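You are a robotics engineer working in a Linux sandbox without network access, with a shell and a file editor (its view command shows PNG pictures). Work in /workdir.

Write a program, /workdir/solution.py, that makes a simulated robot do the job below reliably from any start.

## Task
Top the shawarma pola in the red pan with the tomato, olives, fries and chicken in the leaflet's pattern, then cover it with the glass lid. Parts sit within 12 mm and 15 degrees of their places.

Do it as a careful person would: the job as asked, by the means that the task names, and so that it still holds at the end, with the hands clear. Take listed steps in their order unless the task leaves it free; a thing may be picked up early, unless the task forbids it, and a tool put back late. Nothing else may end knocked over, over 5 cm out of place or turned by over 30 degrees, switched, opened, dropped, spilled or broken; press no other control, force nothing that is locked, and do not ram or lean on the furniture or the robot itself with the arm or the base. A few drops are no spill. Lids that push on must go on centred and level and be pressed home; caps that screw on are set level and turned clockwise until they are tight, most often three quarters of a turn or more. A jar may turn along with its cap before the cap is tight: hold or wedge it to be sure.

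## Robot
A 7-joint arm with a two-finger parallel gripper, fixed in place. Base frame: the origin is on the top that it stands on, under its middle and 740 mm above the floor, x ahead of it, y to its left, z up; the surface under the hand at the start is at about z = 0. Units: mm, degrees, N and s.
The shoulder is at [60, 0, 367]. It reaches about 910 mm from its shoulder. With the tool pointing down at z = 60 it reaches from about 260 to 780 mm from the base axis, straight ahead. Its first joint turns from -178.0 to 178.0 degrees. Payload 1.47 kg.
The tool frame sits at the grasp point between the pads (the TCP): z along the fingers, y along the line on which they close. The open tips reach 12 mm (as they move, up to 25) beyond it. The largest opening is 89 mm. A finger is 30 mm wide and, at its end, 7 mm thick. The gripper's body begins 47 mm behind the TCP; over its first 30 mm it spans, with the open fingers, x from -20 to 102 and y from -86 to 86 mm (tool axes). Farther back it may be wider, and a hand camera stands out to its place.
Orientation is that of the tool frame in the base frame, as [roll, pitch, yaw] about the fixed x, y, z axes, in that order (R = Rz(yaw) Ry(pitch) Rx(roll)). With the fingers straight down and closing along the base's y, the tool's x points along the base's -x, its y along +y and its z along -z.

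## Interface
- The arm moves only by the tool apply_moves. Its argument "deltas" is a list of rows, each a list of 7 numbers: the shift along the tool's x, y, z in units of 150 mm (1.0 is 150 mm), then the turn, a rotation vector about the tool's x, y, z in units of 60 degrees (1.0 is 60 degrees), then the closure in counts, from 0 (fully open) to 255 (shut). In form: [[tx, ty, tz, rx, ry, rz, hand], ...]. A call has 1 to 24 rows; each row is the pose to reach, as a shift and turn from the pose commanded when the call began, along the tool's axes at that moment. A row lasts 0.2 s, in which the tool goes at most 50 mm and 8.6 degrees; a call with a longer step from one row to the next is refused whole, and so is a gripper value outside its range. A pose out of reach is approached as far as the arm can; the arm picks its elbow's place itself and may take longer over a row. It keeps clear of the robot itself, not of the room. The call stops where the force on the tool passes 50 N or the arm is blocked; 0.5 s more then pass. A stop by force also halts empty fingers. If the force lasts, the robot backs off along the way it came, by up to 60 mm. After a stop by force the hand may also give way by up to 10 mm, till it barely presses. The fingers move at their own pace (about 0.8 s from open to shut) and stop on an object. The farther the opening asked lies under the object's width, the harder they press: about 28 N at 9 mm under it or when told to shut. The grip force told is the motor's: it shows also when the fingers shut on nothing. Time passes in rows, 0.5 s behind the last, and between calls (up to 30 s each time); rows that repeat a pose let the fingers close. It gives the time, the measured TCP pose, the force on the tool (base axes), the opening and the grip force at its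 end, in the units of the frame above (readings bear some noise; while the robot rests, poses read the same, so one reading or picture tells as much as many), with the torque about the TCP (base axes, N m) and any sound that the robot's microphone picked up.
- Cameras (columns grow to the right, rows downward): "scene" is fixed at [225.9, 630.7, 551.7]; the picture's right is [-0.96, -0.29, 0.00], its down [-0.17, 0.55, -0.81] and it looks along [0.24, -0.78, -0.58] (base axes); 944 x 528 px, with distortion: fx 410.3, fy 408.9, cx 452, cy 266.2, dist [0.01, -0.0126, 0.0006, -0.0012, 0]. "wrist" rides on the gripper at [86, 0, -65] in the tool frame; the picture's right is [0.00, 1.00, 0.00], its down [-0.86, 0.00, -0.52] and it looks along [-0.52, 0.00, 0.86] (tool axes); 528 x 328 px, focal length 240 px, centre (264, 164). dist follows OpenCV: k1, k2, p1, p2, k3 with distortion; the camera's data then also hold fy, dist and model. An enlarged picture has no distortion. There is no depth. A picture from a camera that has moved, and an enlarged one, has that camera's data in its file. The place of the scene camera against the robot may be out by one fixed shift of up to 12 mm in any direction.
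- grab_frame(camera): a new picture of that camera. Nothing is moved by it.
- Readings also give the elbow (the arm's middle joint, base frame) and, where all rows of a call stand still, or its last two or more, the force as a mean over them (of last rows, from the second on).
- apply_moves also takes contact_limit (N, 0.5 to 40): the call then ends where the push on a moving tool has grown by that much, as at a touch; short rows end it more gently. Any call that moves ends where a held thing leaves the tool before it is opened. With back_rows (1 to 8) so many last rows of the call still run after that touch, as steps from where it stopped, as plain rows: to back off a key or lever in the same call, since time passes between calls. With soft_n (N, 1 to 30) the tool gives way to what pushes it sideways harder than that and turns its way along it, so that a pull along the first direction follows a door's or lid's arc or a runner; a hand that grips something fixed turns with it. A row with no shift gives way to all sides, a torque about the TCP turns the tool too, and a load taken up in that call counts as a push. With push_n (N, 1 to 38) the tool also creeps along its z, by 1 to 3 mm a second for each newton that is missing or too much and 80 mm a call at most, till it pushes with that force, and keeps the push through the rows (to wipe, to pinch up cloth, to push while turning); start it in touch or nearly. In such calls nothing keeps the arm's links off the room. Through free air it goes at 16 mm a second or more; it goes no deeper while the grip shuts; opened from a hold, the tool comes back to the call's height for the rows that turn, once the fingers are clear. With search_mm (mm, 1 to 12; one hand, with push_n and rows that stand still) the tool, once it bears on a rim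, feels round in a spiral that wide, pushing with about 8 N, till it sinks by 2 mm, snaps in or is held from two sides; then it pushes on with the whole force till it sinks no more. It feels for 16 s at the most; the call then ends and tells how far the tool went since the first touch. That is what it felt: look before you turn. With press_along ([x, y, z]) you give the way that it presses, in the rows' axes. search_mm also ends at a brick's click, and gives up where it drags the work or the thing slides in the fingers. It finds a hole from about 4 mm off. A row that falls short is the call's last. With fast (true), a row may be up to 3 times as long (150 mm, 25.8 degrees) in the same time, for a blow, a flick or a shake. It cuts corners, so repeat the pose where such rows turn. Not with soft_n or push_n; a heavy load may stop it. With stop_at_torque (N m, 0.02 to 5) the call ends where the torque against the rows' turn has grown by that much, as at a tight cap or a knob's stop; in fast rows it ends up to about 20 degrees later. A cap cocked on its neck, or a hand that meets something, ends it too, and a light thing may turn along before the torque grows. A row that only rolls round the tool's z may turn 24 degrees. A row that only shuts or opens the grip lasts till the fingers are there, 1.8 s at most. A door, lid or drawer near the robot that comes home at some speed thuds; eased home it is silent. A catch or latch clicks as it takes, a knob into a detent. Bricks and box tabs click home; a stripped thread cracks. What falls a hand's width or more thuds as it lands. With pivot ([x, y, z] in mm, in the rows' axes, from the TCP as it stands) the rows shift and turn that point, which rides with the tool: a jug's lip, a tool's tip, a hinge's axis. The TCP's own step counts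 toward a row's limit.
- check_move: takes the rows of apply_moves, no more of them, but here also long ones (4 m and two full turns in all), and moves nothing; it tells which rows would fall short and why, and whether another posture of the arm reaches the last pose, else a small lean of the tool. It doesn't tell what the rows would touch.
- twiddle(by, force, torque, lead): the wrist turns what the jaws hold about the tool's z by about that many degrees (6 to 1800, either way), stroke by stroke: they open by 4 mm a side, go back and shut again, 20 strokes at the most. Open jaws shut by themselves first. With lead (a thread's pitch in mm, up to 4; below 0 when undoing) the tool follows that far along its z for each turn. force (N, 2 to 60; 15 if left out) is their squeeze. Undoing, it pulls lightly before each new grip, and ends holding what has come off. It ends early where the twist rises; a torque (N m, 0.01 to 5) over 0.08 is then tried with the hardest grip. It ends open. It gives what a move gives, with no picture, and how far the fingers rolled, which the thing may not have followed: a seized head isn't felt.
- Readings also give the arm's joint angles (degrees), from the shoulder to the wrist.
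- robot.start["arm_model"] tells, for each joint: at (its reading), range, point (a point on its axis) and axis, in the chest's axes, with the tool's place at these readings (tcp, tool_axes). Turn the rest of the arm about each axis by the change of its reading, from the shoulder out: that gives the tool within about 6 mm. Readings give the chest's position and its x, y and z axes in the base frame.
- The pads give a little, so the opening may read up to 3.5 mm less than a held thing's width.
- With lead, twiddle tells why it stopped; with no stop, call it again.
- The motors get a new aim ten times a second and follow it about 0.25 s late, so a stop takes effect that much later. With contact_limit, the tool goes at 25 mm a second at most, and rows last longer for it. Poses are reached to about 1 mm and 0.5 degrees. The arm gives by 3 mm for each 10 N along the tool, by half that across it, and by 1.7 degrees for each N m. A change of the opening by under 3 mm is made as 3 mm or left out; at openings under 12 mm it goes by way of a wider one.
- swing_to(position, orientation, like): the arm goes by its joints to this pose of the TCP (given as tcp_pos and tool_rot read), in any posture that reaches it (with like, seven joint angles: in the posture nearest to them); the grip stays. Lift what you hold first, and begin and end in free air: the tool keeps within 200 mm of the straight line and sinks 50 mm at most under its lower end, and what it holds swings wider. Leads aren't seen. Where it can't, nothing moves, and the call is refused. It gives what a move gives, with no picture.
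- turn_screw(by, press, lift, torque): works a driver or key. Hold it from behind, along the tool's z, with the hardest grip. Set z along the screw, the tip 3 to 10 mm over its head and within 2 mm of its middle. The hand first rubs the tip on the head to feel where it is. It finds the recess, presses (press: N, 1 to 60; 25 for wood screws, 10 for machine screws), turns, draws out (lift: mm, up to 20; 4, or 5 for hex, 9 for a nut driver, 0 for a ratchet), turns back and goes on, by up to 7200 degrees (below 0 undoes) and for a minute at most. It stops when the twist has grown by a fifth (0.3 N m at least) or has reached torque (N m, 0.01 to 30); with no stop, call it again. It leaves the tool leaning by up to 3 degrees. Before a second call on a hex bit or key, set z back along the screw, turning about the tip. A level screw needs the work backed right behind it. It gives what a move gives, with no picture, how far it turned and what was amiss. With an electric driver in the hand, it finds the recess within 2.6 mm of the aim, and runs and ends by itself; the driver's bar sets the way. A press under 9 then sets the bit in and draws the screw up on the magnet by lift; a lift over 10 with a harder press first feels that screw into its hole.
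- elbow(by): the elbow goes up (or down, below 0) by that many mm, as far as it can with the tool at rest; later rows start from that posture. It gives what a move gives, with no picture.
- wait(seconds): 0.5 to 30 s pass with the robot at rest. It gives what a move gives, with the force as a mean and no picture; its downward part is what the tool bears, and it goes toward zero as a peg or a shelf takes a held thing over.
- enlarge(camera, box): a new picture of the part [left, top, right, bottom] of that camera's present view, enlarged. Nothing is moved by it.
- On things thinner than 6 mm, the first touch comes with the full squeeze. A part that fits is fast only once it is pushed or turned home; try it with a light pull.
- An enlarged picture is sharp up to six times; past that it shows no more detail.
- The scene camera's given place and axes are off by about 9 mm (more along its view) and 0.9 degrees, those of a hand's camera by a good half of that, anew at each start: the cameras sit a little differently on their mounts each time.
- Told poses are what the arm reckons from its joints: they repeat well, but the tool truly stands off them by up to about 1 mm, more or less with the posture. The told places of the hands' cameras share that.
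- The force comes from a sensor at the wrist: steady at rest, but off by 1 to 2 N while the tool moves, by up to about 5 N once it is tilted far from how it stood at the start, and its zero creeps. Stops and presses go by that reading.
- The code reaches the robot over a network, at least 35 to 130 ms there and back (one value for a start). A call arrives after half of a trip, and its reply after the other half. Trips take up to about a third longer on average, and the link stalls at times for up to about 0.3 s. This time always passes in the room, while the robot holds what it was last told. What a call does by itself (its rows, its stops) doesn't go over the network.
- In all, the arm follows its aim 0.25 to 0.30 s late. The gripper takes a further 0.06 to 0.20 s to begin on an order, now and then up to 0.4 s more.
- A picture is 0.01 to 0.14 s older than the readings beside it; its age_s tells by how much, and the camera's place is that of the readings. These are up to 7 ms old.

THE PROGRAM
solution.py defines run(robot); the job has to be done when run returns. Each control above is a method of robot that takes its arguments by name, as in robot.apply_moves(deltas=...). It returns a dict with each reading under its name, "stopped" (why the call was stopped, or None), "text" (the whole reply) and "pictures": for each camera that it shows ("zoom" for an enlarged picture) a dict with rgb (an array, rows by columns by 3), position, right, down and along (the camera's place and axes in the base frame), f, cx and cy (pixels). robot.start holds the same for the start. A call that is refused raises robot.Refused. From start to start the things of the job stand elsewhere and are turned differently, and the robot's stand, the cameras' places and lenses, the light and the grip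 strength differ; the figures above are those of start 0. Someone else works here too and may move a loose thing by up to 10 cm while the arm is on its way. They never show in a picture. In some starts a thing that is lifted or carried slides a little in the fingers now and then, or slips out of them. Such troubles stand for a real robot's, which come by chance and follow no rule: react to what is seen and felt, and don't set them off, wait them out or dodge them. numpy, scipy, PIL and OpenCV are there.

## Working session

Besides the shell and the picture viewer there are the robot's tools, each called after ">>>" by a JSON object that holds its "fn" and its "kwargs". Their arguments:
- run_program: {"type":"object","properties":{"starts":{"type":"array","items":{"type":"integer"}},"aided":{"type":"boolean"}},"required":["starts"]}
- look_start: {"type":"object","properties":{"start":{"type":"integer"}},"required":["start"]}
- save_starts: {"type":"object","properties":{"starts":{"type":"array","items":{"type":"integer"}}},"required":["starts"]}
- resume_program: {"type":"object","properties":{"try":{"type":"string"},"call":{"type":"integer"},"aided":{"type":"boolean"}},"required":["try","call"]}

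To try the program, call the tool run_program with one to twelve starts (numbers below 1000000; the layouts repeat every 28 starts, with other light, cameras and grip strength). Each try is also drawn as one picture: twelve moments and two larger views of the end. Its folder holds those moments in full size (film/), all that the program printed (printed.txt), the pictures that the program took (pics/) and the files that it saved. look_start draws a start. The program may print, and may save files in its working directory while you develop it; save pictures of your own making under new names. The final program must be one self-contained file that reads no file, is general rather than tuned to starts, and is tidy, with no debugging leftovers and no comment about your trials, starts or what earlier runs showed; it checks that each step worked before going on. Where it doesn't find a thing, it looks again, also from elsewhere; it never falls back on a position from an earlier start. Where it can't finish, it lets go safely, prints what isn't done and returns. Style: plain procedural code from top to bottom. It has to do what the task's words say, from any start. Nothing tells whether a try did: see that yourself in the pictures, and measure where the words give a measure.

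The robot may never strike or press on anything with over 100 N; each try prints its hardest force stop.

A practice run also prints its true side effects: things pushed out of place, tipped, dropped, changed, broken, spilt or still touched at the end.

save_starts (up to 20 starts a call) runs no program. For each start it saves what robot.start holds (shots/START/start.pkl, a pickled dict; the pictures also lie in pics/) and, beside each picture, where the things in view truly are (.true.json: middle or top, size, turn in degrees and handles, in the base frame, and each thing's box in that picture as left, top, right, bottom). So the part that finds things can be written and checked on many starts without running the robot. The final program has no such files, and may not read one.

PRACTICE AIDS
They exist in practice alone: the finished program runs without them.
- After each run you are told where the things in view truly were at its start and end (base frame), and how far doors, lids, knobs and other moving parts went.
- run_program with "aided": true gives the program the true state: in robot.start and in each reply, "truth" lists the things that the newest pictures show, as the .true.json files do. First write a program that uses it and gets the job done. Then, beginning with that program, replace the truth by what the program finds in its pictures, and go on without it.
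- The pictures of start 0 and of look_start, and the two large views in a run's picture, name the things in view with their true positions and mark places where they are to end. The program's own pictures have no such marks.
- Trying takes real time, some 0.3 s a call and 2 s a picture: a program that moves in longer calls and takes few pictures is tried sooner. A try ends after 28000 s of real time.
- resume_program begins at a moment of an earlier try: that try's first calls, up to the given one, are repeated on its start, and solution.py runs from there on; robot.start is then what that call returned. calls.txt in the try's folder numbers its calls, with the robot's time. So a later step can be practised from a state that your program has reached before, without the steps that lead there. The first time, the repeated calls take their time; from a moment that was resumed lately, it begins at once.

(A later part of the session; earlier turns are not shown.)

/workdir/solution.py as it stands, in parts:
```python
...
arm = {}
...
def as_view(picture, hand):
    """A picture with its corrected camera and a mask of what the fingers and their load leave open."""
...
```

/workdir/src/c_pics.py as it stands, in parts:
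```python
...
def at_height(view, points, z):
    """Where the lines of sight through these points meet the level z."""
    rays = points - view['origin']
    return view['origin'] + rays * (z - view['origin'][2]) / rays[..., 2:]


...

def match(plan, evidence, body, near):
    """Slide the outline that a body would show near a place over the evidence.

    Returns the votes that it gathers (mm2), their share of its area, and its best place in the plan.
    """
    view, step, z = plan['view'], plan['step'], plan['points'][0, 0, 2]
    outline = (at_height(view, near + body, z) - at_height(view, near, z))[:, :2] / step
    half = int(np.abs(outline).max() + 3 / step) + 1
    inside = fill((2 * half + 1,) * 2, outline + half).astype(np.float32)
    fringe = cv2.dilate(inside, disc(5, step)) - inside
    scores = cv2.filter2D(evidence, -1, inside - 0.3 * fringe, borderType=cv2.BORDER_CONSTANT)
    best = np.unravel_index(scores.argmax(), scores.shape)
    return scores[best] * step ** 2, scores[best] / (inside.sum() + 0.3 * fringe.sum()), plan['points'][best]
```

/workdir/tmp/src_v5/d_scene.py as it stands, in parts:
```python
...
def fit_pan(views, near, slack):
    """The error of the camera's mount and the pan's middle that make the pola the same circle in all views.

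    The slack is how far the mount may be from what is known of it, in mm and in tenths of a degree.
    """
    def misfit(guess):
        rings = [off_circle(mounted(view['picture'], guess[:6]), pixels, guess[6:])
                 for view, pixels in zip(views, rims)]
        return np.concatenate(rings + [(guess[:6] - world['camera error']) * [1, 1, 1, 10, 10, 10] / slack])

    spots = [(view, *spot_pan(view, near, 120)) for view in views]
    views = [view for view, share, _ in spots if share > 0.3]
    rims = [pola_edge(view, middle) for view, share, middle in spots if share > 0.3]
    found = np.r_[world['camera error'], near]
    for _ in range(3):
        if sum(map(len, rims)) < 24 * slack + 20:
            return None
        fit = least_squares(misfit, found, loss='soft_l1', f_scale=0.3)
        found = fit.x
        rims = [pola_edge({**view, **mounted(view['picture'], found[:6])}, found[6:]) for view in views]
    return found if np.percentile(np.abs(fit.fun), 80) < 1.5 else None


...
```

```bash
cd /workdir && sed -n 900,1445p solution.py
```

```text
    for cost, grasp, opening in sorted(takes, key=lambda take: take[0]):
        if len(options) > 3 and cost > min(option[0] for option in options):
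            break
        options += [(cost + more, grasp, opening, drop) for more, drop in drops(piece, grasp, slot)[:1]]
    for cost, grasp, opening, drop in sorted(options, key=lambda option: option[0])[:15]:
        there = route(arm['pose'], hover(grasp)) + [grasp, hover(grasp)]
        if reachable(there + route(hover(grasp), hover(drop)) + [drop]):
            return grasp, opening, drop
    return None


def plan_roll(piece):
    """A grasp of a piece's ends from far aslant and a drop slanting the other way, to roll it over; or None."""
    way, ends = wrap(bearing(piece['axes'][:, 0]), 180) - 90, SIZES[piece['kind']][0]
    grasp, drop = (pose(piece['middle'], way, lean * unit(way)) for lean in (62, -38))
    for where in (grasp, drop):
        where[:3] -= tool_axes(where) @ (-11, 0, tip_length(ends) - 5)
    drop[2] += MAT_Z + 2 - placed(drop[None], tip_corners(ends))[..., 2].min()
    room = clearance(placed(np.array([grasp, drop]), hand_points(ends + 11)), obstacles(piece['middle'], piece))
    ways = route(arm['pose'], hover(grasp)) + [grasp, hover(grasp)] + route(hover(grasp), hover(drop)) + [drop]
    return (grasp, ends + 11, drop) if room.min() > 2 and reachable(ways) else None


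def spare_slot():
    """The most open place on the mat between the robot and the pan."""
    places = lattice((280, 420), world['mat']['middle'][1] + np.array([-110, 110]), (MAT_Z + 5,) * 2, spacing=20)
    room = length(places[:, :2] - world['pan']) - PAN_RADIUS - 20
    for box in obstacles(places.mean(0)) + [footprint(piece) for piece in world['pieces']]:
        room = np.minimum(room, outside(box, places))
    return np.append(places[room.argmax(), :2], (0, 15))


# ---------------------------------------------------------------- looking

def snap(loaded=False):
    picture = arm['robot'].grab_frame(camera='wrist')['pictures']['wrist']
    view = as_view(picture, (arm['pose'], arm['width'], loaded))
    return view


def look_from(where):
    """The view from a pose, or None if the hand does not get there."""
    return snap(arm['holding']) if where is not None and travel(where) else None


def close_up(view, place, reach):
    """An enlarged view of what lies about a place."""
    height, width = view['open'].shape
    half = np.array([width / height, 1]) * np.clip(reach * view['f'] / length(place - view['origin']), 28, height / 2)
    corner = np.clip(project(view, place) - half, 0, [width, height] - 2 * half)
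    reply = arm['robot'].enlarge(camera='wrist', box=[int(value) for value in (*corner, *(corner + 2 * half))])
    zoom = as_view(reply['pictures']['zoom'], view['hand'])
    return zoom


def circle_pan(near):
    """Three views of the pan from different sides."""
    views = []
    for yaw, lean, aside, height in ((80, 5, 70, 270), (0, 10, 50, 260), (-80, 5, 100, 330)):
        where = pose((0, 0, 0), yaw, unit(yaw) * lean)
        where[:3] = np.append(near + unit(yaw) * aside, height) - tool_axes(where) @ CAMERA
        views.append(look_from(where))
    return [view for view in views if view is not None]


def renewed(views):
    return [as_view(view['picture'], view['hand']) for view in views]


def sweep(shift):
    """Views along the table from high up."""
    stops = [((360, -90, 290), 0), ((600, -60, 340), 25), ((740, -30, 280), 38)]
    views = [look_from(pose(np.add(position, shift), 0, (lean, 0))) for position, lean in stops]
    return [view for view in views if view is not None]


def survey():
    """Find the kitchenware and the toppings, and calibrate the hand camera on the pola's edge."""
    for shift in ((0, 0, 0), (0, 80, 30), (10, -60, 50)):
        go_home()
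        wide = sweep(shift)
        for view in wide[:1]:
            balance_white(view['picture'])
        world['mat'] = find_mat(wide) if wide else None
        if world['mat'] is None:
            continue
        near = max((spot_pan(view, world['mat']['middle'], 350) for view in wide), key=lambda spot: spot[0])[1]
        close = circle_pan(near)
        fit = fit_pan(close + wide[1:2], near, 5)
        if fit is None:
            continue
        world.update({'camera error': fit[:6], 'pan': fit[6:]})
        wide, close = renewed(wide), renewed(close)
        world['mat'] = find_mat(wide + close)
        world.update(handles=find_handles(close + wide[1:2]), leaflet=find_leaflet(wide + close))
        if world['handles'] is not None and world['leaflet'] is not None:
            break
    else:
        raise Unfinished('the pan on its mat and the leaflet were not found')
    lids = [find_lid(view, np.append(world['mat']['middle'], MAT_Z), 450, 2) for view in wide]
    world['lid'] = next((lid for lid in lids[::-1] if lid is not None), None)
    for view in wide[::-1] + close:
        notice(view)
    look_over(np.array([240, world['mat']['middle'][1]]), 250)


def pan_moved(view):
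    if length(view['origin'][:2] - world['pan']) > 200:
        return False
    pixels = pola_edge(view, world['pan'])
    return len(pixels) >= 20 and np.median(np.abs(off_circle(view, pixels, world['pan']))) > 2.8


def refind_pan():
    """Measure the pan anew and forget what was known about the pieces in it."""
    world['pieces'] = [piece for piece in world['pieces'] if not in_pan(piece['middle'])]
    for _ in range(4):
        views = circle_pan(world['pan'])
        fit = fit_pan(views, world['pan'], 0.5)
        if fit is None:
            continue
        moved, world['pan'] = length(fit[6:] - world['pan']), fit[6:]
        handles = find_handles(views)
        if handles is not None and moved < 30:
            world['handles'] += wrap(handles - world['handles'], 180)
            for view in views:
                notice(view)
            return
    raise Unfinished('the pan was moved and not found again')


def notice(view):
    """Bring the list of pieces up to date with a view."""
    mask = bare(view)
    middle = at_height(view, view['origin'] + view['axes'] @ [0, -0.2, 1], PLAN_Z)
    reach = min(330, 1.1 * view['origin'][2])
    plan = flatten(view, middle, reach, 1.25, mask)

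    def in_sight(piece):
        points = piece['middle'] + 1.25 * (body(piece) - piece['middle'])
        within = np.abs(piece['middle'][:2] - middle[:2]).max() < reach - 40
        return within and sample(view, view['open'] & mask, points[None]).min() > 0.99

    seen = [piece for kind in SIZES for piece in pieces_in(plan, kind)]
    for piece in world['pieces']:
        ray = view['origin'] - piece['middle']
        if in_sight(piece) and length(ray) < 280 and ray[2] > 0.85 * length(ray):
            if piece.get('laid'):
                piece['laid'] = nearest(seen, piece, 7) is not None
            elif nearest(seen, piece, 12) is None:
                forget(piece)
    for piece in sorted(seen, key=lambda piece: -piece['share']):
        known = nearest(world['pieces'], piece, 14 if in_sight(piece) else 30)
        if known is None and plausible(piece):
            world['pieces'].append(piece)
        elif known is not None and in_sight(piece) and not known.get('laid'):
            forget(known)
            world['pieces'].append(piece)


def plausible(piece):
    """A piece can turn up in the pan only once its kind is being laid: in a slot, or anywhere if one is missing."""
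    kind = piece['kind']
    missing = sum(other['kind'] == kind for other in world['pieces']) < PATTERN[kind][0]
    in_slot = length(slots(kind)[:, :2] - piece['middle'][:2]).min() < SHIFT_ALLOWED
    return not in_pan(piece['middle']) or ((missing or in_slot) and world['tries'][kind].any())


def nearest(pieces, piece, limit):
    """The nearest of the pieces of the same kind, if it is within the limit."""
    gaps = [length(other['middle'][:2] - piece['middle'][:2]) if other['kind'] == piece['kind'] else np.inf
            for other in pieces]
    return pieces[np.argmin(gaps)] if min(gaps, default=np.inf) < limit else None


def forget(piece):
    world['pieces'] = [other for other in world['pieces'] if other is not piece]


def look_over(place, distance):
    """Look down on a place and note what is there; None if that fails or the pan has moved."""
    if contorted():
        go_home()
    view = look_from(viewpoint(np.append(place[:2], ground(place) + 6), distance))
    if view is None:
        return None
    if pan_moved(view):
        return refind_pan()
    notice(view)
    return view


def sighting(view, piece):
    """A fine plan of a piece and the evidence in it for that piece alone."""
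    zoom = close_up(view, piece['middle'], 50)
    middle = at_height(zoom, piece['middle'], PLAN_Z)
    plan = flatten(zoom, middle, 60, 0.5, bare(zoom))
    mask = ndimage.binary_opening(coloured(plan, piece['kind']), disc(3, 0.5))
    outline = at_height(zoom, body(piece), PLAN_Z)[:, :2]
    around = fill(mask.shape, (outline - plan['points'][0, 0, :2]) / 0.5)
    return plan, votes(plan, mask & (ndimage.distance_transform_edt(~around) < 20))


def examine(piece):
    """Look closely at a piece and return it as it lies, or None if it is not there."""
    view = look_over(piece['middle'], 165)
    piece = nearest(world['pieces'], piece, 20) or piece
    forget(piece)
    if view is None:
        return None
    kind = piece['kind']
    for _ in range(2):
        sightings = [sighting(view, piece)]
        fit = best_posture(kind, at_rest(kind, 3), sightings, piece['middle'])
        if fit['share'] > 0.25 or not troubles(piece):
            break
        view = look_from(viewpoint(piece['middle'], 165, view))
        if view is None:
            return None
    if fit['share'] > 0.25 and (fit['share'] < 0.5 or over_edge(fit)):
        second = look_from(viewpoint(fit['middle'], 165, view))
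        if second is not None:
            sightings.append(sighting(second, fit))
            fit = best_posture(kind, leaning(fit), sightings, fit['middle'])
    if fit['share'] < 0.35:
        return None
    fit['overturned'] = kind == 'chicken' and (fit['share'] < 0.76 or shows_underside(sightings[0][0]['view'], fit))
    forget(nearest(world['pieces'], fit, 9))
    world['pieces'].append(fit)
    return fit


# ---------------------------------------------------------------- laying the toppings

def slots(kind):
    """The places [x, y, yaw, step] that the leaflet gives to a topping; a turn by whole steps makes no difference."""
    count, radius, first, turn = PATTERN[kind]
    angles = world['handles'] + first + np.arange(count) * 360 / count
    return np.column_stack([world['pan'] + radius * unit(angles), angles + turn,
                            np.full(count, 15 if is_round(kind) else period(kind))])


def misfit(piece, slot, span):
    """How far a piece is from lying in a slot, as a share of what is allowed; turns count within the span."""
    turn = 0 if is_round(piece['kind']) else wrap(bearing(piece['axes'][:, 0]) - slot[2], span)
    return max(length(piece['middle'][:2] - slot[:2]) / SHIFT_ALLOWED,
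               np.hypot(turn, 0.4 * tilt(piece['kind'], piece['axes'])) / TURN_ALLOWED)


def empty_slots(kind):
    laid = [piece['middle'][:2] for piece in world['pieces'] if piece['kind'] == kind and piece.get('laid')]
    return [index for index, slot in enumerate(slots(kind))
            if all(length(middle - slot[:2]) > SHIFT_ALLOWED for middle in laid)]


def troubles(piece):
    """How often a look or a grasp has come to nothing near a piece."""
    return sum(length(missed[:2] - piece['middle'][:2]) < 25 for missed in world['missed'])


def loose_piece(kind):
    """The next piece to see to: the nearest to the pan's middle of those that have given least trouble."""
    def order(piece):
        return length(piece['middle'][:2] - world['pan']) + 200 * troubles(piece) + 300 * max(0.5 - piece['share'], 0)

    loose = [piece for piece in world['pieces'] if piece['kind'] == kind and not piece.get('laid')]
    return min((piece for piece in loose if troubles(piece) < 6), key=order, default=None)


def search(kind):
    """Look over the table, part by part, until a loose piece of this kind shows; false if none does."""
    x, y = world['pan']
    places = [(x, y), (340, y + 120), (220, y + 90), (220, y - 90), (340, y - 130), (250, y - 290), (x, y - 170),
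              (x + 190, y - 130), (x + 190, y + 130), (x, y + 170)]
    set_opening(WIDE_OPEN)
    for distance in (240, 180):
        for place in places:
            look_over(np.array(place), distance)
            if loose_piece(kind):
                return True
    return False


def distrust(place, reach):
    """Have the pieces near a place checked again."""
    for piece in world['pieces']:
        if length(piece['middle'][:2] - place[:2]) < reach:
            piece.pop('laid', None)


def pick(piece, grasp, opening):
    """Take hold of a piece and lift it."""
    set_opening(opening)
    arrived = travel(hover(grasp)) and lower(grasp) < 4.5
    if arrived:
        grip(GRIPS[piece['kind']])
        if arm['holding'] and 0.6 * held_width(piece, grasp) < arm['width'] < held_width(piece, grasp) + 6:
            arm['overhang'] = length(body(piece) - backed(grasp, -17)[:3]).max()
            forget(piece)
            lift()
            return True
        grip(opening)
    world['missed'].append(grasp)
    distrust(grasp, 40)
    lift()
    if not arrived:
        set_opening(WIDE_OPEN)
        look_over(world['pan'], 230)
    return False


def bring(piece, grasp, slot):
    """Carry the held piece over a slot; returns the pose in which to let go, or None."""
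    options = (drop for _, drop in drops(piece, grasp, slot)) if arm['holding'] else ()
    drop = next((drop for drop in options if reachable(route(arm['pose'], hover(drop)) + [drop])), None)
    return drop if drop is not None and travel(hover(drop)) and arm['holding'] else None


def put(piece, grasp, drop, slack):
    """Lower the held piece and let go of it at most this far above the pose; false if that is not done."""
    short = lower(drop)
    if not arm['holding'] or short > slack:
        distrust(drop, 45)
        lift()
        return False
    grip(held_width(piece, grasp) + 7)
    lift()
    turn = tool_axes(drop) @ tool_axes(grasp).T
    world['pieces'].append({**piece, 'middle': drop[:3] + turn @ (piece['middle'] - grasp[:3]),
                            'axes': turn @ piece['axes']})
    return True


def set_aside(piece, grasp):
    """Put the held piece on an open place of the mat or, if it has slipped out, look where it fell."""
    for slack in (25, 55):
        drop = bring(piece, grasp, spare_slot())
        if drop is not None and put(piece, grasp, drop, slack):
            world['missed'].append(raised(drop, CARRY_Z))
            look_over(world['pan'], 230)
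            return
    if arm['holding']:
        raise Unfinished(f'no place was found to put down the {piece["kind"]}')
    place = arm['pose'][:3]
    distrust(place, 90)
    set_opening(WIDE_OPEN)
    look_over(place, 240)


def transfer(piece, index):
    """Bring a piece to a slot of the pattern or, failing that, to an open place on the mat."""
    kind = piece['kind']
    plan = plan_pick(piece, slots(kind)[index]) or plan_pick(piece, spare_slot())
    if plan is None:
        world['missed'].append(pose(piece['middle']))
        return
    grasp, opening, _ = plan
    if not pick(piece, grasp, opening):
        return
    drop = bring(piece, grasp, slots(kind)[index])
    if drop is not None and pan_moved(snap(loaded=True)):
        refind_pan()
        drop = bring(piece, grasp, slots(kind)[index])
    if drop is not None and put(piece, grasp, drop, 5):
        world['missed'] = [missed for missed in world['missed'] if length(missed[:2] - slots(kind)[index, :2]) > 30]
    else:
        set_aside(piece, grasp)


def turn_over(piece):
    """Bring an overturned piece to an open part of the mat or, if it lies there already, roll it on by a side."""
    slot = np.array([min(335, world['pan'][0] - 200), world['mat']['middle'][1] + 105, 0, 180])
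    if length(piece['middle'][:2] - slot[:2]) < 45 and abs(wrap(bearing(piece['axes'][:, 0]), 180)) < 15:
        go_home()
        plan = plan_roll(piece)
    else:
        plan = plan_pick(piece, slot) or (plan_pick(piece, spare_slot()) if in_pan(piece['middle']) else None)
    if plan is None:
        world['missed'].append(pose(piece['middle']))
        return
    grasp, opening, drop = plan
    if pick(piece, grasp, opening) and not (travel(hover(drop)) and put(piece, grasp, drop, 10)):
        set_aside(piece, grasp)


def see_to(piece):
    """Look closely at a piece and accept it where it lies or move it, counting the tries for each slot."""
    place, kind = piece['middle'], piece['kind']
    piece = examine(piece)
    if piece is None:
        world['missed'].append(pose(place))
        return
    if piece['overturned'] and world['turns'] < 12:
        world.update(turns=world['turns'] + 1, inspected=False)
        turn_over(piece)
        return
    empty, tries = empty_slots(kind), world['tries'][kind]
    distances = length(slots(kind)[empty, :2] - piece['middle'][:2])
    index = empty[np.argmin(distances if in_pan(piece['middle']) else 60 * tries[empty] - distances)]
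    error = misfit(piece, slots(kind)[index], period(kind) if tries[index] < 3 else 180)
    if error < min(0.3 + 0.15 * max(tries[index], 1), 0.9):
        piece['laid'] = True
    else:
        tries[index] += 1
        world['inspected'] = False
        transfer(piece, index)


def inspect_pattern():
    """Look the whole pola over, so that any piece that has left its slot is noticed."""
    set_opening(WIDE_OPEN)
    views = [look_over(world['pan'] + 60 * unit(angle), 220) for angle in (0, 90, 180, 270)]
    world['inspected'] = any(view is not None for view in views)


def top_pola():
    """Lay the toppings in the leaflet's order, then inspect the pattern and mend it until it is whole."""
    searches = dict.fromkeys(SIZES, 0)
    for _ in range(120):
        kind = next((kind for kind in SIZES if empty_slots(kind) and searches[kind] < 3), None)
        if kind is None and world['inspected']:
            break
        if kind is None:
            inspect_pattern()
        elif loose_piece(kind) or search(kind):
            see_to(loose_piece(kind))
        else:
            searches[kind] += 1
            world['missed'].clear()
    missing = [f'{len(empty_slots(kind))} x {kind}' for kind in SIZES if empty_slots(kind)]
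    if missing:
        raise Unfinished(f'the pattern lacks {", ".join(missing)}, so the lid was left off')


# ---------------------------------------------------------------- the lid

def locate_lid():
    """Look at the lid from two angles and return the middle of its foot, or None."""
    x, y = world['pan']
    guesses = [] if world['lid'] is None else [world['lid']]
    guesses += [np.array([x + ahead, y + aside, MAT_Z]) for ahead in (320, 220) for aside in (0, 90, -90)]
    for guess in guesses + [np.array([x, y, SEAT_Z])]:
        if contorted():
            go_home()
        first = look_from(viewpoint(guess + [0, 0, LID_HEIGHT], 220))
        foot = None if first is None else find_lid(first, guess, 150, 1)
        second = None if foot is None else look_from(viewpoint(foot + [0, 0, LID_HEIGHT], 190, first))
        again = None if second is None else find_lid(second, foot, 60, 0.7)
        if again is None:
            continue
        fit = fit_pan([first], world['pan'], 0.5) if pan_moved(first) else None
        if fit is not None:
            world['pan'] = fit[6:]
        levels = np.arange(0, RIM_Z + 10)[:, None] + LID_HEIGHT
        steep, slanted = (at_height(view, spot + [0, 0, LID_HEIGHT], levels)
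                          for view, spot in ((first, foot), (second, again)))
        gaps = length(steep - slanted)
        best = min(range(len(levels)), key=lambda level: gaps[level] - 4 * (level in (MAT_Z, SEAT_Z)))
        if gaps[best] < 8:
            return (2 * steep[best] + slanted[best]) / 3 - [0, 0, LID_HEIGHT]
    return None


def knob_pose(foot, yaw, lean):
    """The pose that holds the knob of a lid with its foot here."""
    where = pose(foot + [0, 0, LID_HEIGHT - KNOB_HEIGHT / 2], yaw, unit(yaw) * lean)
    return backed(where, tip_length(KNOB_WIDTH) - 9)


def carry_lid():
    """Take the lid by its knob and set it on the pan, keeping track of where it is."""
    foot, seat = world['lid'], np.append(world['pan'], SEAT_Z)
    yaw = bearing(foot[:2] - SHOULDER)
    for lean in (40, 48, 55):
        grasp, drop = knob_pose(foot, yaw, lean), knob_pose(seat, yaw, lean)
        level = drop[2] + 25
        if reachable(route(arm['pose'], hover(grasp)) + [grasp, raised(grasp, level), raised(drop, level), drop]):
            break
    else:
        raise Unfinished('the lid is out of reach')
    set_opening(KNOB_WIDTH + 24)
    if not travel(hover(grasp)) or lower(grasp) > 4:
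        return
    grip(KNOB_WIDTH - 12)
    if not arm['holding']:
        return
    arrived = follow(path([raised(arm['pose'], level), raised(drop, level)], 15))
    world['lid'] = np.append(foot[:2] + arm['pose'][:2] - grasp[:2], SEAT_Z if arrived else foot[2])
    if not arm['holding']:
        return
    view = snap()
    share, knob = spot_knob(view, world['lid'] + [0, 0, level - drop[2] + LID_HEIGHT], 15)
    if arrived and share > 0.3:
        drop[:2] = arm['pose'][:2] + seat[:2] - knob[:2]
    elif not arrived:
        drop = grasp
    follow(path([raised(drop, level)], 15))
    follow(path([drop - [0, 0, 15, 0, 0, 0]], 2), contact_limit=6)


def cover():
    """Put the lid on the pan, and again if it does not sit in the middle."""
    for attempt in range(6):
        set_opening(WIDE_OPEN)
        foot = locate_lid()
        if foot is None:
            raise Unfinished('the lid was not found')
        world['lid'] = foot
        if length(foot[:2] - world['pan']) < 4 + attempt / 2 and foot[2] > RIM_Z - 15:
            return
        carry_lid()
        grip(KNOB_WIDTH + 24)
        follow(path([backed(arm['pose'], 50)], 20))
    raise Unfinished('the lid may not sit squarely on the pan')


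# ---------------------------------------------------------------- the job

def let_go():
    """Set down whatever is held where the hand is, and rise clear of it."""
    if arm['holding']:
        below = arm['pose'].copy()
        below[2] = ground(below) + tip_length(arm['width'])
        follow(path([below], 5), contact_limit=3)
        grip(arm['width'] + 12)
    lift()


def run(robot):
    joints = robot.start['joint angles']
    arm.update(robot=robot, closure=0, overhang=0)
    take_reading(robot.start, joints[0] + joints[2] - joints[6] - joints[4] * np.cos(np.radians(joints[5])))
    world.update({'camera error': np.zeros(6), 'white': np.zeros(3, np.float32), 'leaflet': None, 'lid': None,
                  'pieces': [], 'missed': [], 'tries': {kind: np.zeros(PATTERN[kind][0]) for kind in SIZES},
                  'turns': 0, 'inspected': False})
    try:
        survey()
        top_pola()
        cover()
        print('The pola is topped and covered.')
    except (Unfinished, robot.Refused) as reason:
        print(f'Not done: {reason}.')
        let_go()
    go_home()
```

```bash
cd /workdir && cat build.py && grep -n -B4 -A4 "return view$\|return zoom" src/*.py | head -70
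```

```text
import glob,sys
s=''.join(open(f).read() for f in sorted(glob.glob('/workdir/src/[a-z]_*.py')))
if 'dev' in sys.argv: s+=open('/workdir/dev.py').read()
else: s=''.join(l for l in s.splitlines(True) if not l.rstrip().endswith('# dev'))
for f in sys.argv[1:]:
    if f.endswith('.py'): s+=open(f).read()
open('/workdir/solution.py','w').write(s); compile(s,'solution.py','exec'); print(s.count('\n'),'lines')
src/c_pics.py-51-    for ranges in finger_boxes(opening) + load:
src/c_pics.py-52-        corners = lattice(*(np.array(ranges) + [-4, 4]), spacing=200)
src/c_pics.py-53-        for side in (1, -1):
src/c_pics.py-54-            view['open'] &= ~covered(view, where[:3] + corners * [1, side, 1] @ tool_axes(where).T)
src/c_pics.py:55:    return view
src/c_pics.py-56-
src/c_pics.py-57-
src/c_pics.py-58-def colours(view, points, mask=True):
src/c_pics.py-59-    """The colour, hue and saturation at a grid of points, and whether each is in sight."""
--
src/g_job.py-3-def snap(loaded=False):
src/g_job.py-4-    picture = arm['robot'].grab_frame(camera='wrist')['pictures']['wrist']
src/g_job.py-5-    view = as_view(picture, (arm['pose'], arm['width'], loaded))
src/g_job.py-6-    dev_view(view)  # dev
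src/g_job.py:7:    return view
src/g_job.py-8-
src/g_job.py-9-
src/g_job.py-10-def look_from(where):
src/g_job.py-11-    """The view from a pose, or None if the hand does not get there."""
--
src/g_job.py-19-    corner = np.clip(project(view, place) - half, 0, [width, height] - 2 * half)
src/g_job.py-20-    reply = arm['robot'].enlarge(camera='wrist', box=[int(value) for value in (*corner, *(corner + 2 * half))])
src/g_job.py-21-    zoom = as_view(reply['pictures']['zoom'], view['hand'])
src/g_job.py-22-    dev_view(zoom)  # dev
src/g_job.py:23:    return zoom
src/g_job.py-24-
src/g_job.py-25-
src/g_job.py-26-def circle_pan(near):
src/g_job.py-27-    """Three views of the pan from different sides."""
--
src/g_job.py-160-        return None
src/g_job.py-161-    if pan_moved(view):
src/g_job.py-162-        return refind_pan()
src/g_job.py-163-    notice(view)
src/g_job.py:164:    return view
src/g_job.py-165-
src/g_job.py-166-
src/g_job.py-167-def sighting(view, piece):
src/g_job.py-168-    """A fine plan of a piece and the evidence in it for that piece alone."""
```

```bash
cd /workdir && python3 - <<'E'
s=open('build.py').read()
s=s.replace("for f in sys.argv[1:]:","""if 'dev' not in sys.argv:
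    s=s.replace("    view = as_view(picture, (arm['pose'], arm['width'], loaded))\\n    return view\\n","    return as_view(picture, (arm['pose'], arm['width'], loaded))\\n")
    s=s.replace("    zoom = as_view(reply['pictures']['zoom'], view['hand'])\\n    return zoom\\n","    return as_view(reply['pictures']['zoom'], view['hand'])\\n")
    s=s.rstrip()+'\\n'
for f in sys.argv[1:]:""")
open('build.py','w').write(s)
E
python3 build.py && python3 - <<'E'
import ast,re
src=open('/workdir/solution.py').read()
t=ast.parse(src)
loads={n.id for n in ast.walk(t) if isinstance(n,ast.Name) and isinstance(n.ctx,ast.Load)}
for n in t.body:
    if isinstance(n,(ast.FunctionDef,ast.ClassDef)) and n.name not in loads: print('unused def',n.name)
    if isinstance(n,ast.Assign):
        for x in ast.walk(n):
            if isinstance(x,ast.Name) and isinstance(x.ctx,ast.Store) and x.id not in loads: print('unused const',x.id)
import builtins
glob={n.name for n in t.body if isinstance(n,(ast.FunctionDef,ast.ClassDef))}|{x.id for n in t.body if isinstance(n,ast.Assign) for x in ast.walk(n) if isinstance(x,ast.Name)}|{'cv2','np','ndimage','least_squares','Rotation'}|set(dir(builtins))
for f in t.body:
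    if isinstance(f,ast.FunctionDef):
        st={x.id for x in ast.walk(f) if isinstance(x,ast.Name) and isinstance(x.ctx,ast.Store)}|{a.arg for x in ast.walk(f) if isinstance(x,ast.arguments) for a in x.args+([x.vararg] if x.vararg else [])+([x.kwarg] if x.kwarg else [])}|{x.name for x in ast.walk(f) if isinstance(x,ast.FunctionDef) and x is not f}|{x.name for x in ast.walk(f) if isinstance(x,ast.ExceptHandler) and x.name}
        ld={x.id for x in ast.walk(f) if isinstance(x,ast.Name) and isinstance(x.ctx,ast.Load)}
        if st-ld-{'_'}: print(f.name,'unused',st-ld-{'_'})
        if ld-st-glob: print(f.name,'undefined',ld-st-glob)
        if st&{n.name for n in t.body if isinstance(n,ast.FunctionDef)}: print(f.name,'shadows',st&{n.name for n in t.body if isinstance(n,ast.FunctionDef)})
print(re.findall(r'\n\n\n\n',src).__len__(), 'triple blanks')
E
grep -n "truth\|open(" solution.py | head; md5sum solution.py
```

```text
1441 lines
unused def run
lattice undefined {'spacing'}
match shadows {'body'}
fit_pan shadows {'misfit'}
0 triple blanks
45cae5f1b4aa271d0a01f90948baa4c1  solution.py
```

```bash
cd /workdir && python3 - <<'E'
import re
p='src/c_pics.py'; s=open(p).read()
s=s.replace("def match(plan, evidence, body, near):","def match(plan, evidence, solid, near):").replace("Slide the outline that a body would show","Slide the outline that a solid would show").replace("at_height(view, near + body, z)","at_height(view, near + solid, z)")
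open(p,'w').write(s)
p='src/d_scene.py'; s=open(p).read()
s=s.replace("    def misfit(guess):","    def residuals(guess):").replace("least_squares(misfit,","least_squares(residuals,")
open(p,'w').write(s)
E
python3 build.py && grep -n "residuals\|solid\b" solution.py; awk 'length>120' solution.py | wc -l; cp solution.py final_v1.py; md5sum solution.py
```

```text
1441 lines
442:def match(plan, evidence, solid, near):
443:    """Slide the outline that a solid would show near a place over the evidence.
448:    outline = (at_height(view, near + solid, z) - at_height(view, near, z))[:, :2] / step
521:    def residuals(guess):
533:        fit = least_squares(residuals, found, loss='soft_l1', f_scale=0.3)
0
2795bec2c56cc1d0652a15bd762d3dcb  solution.py
```

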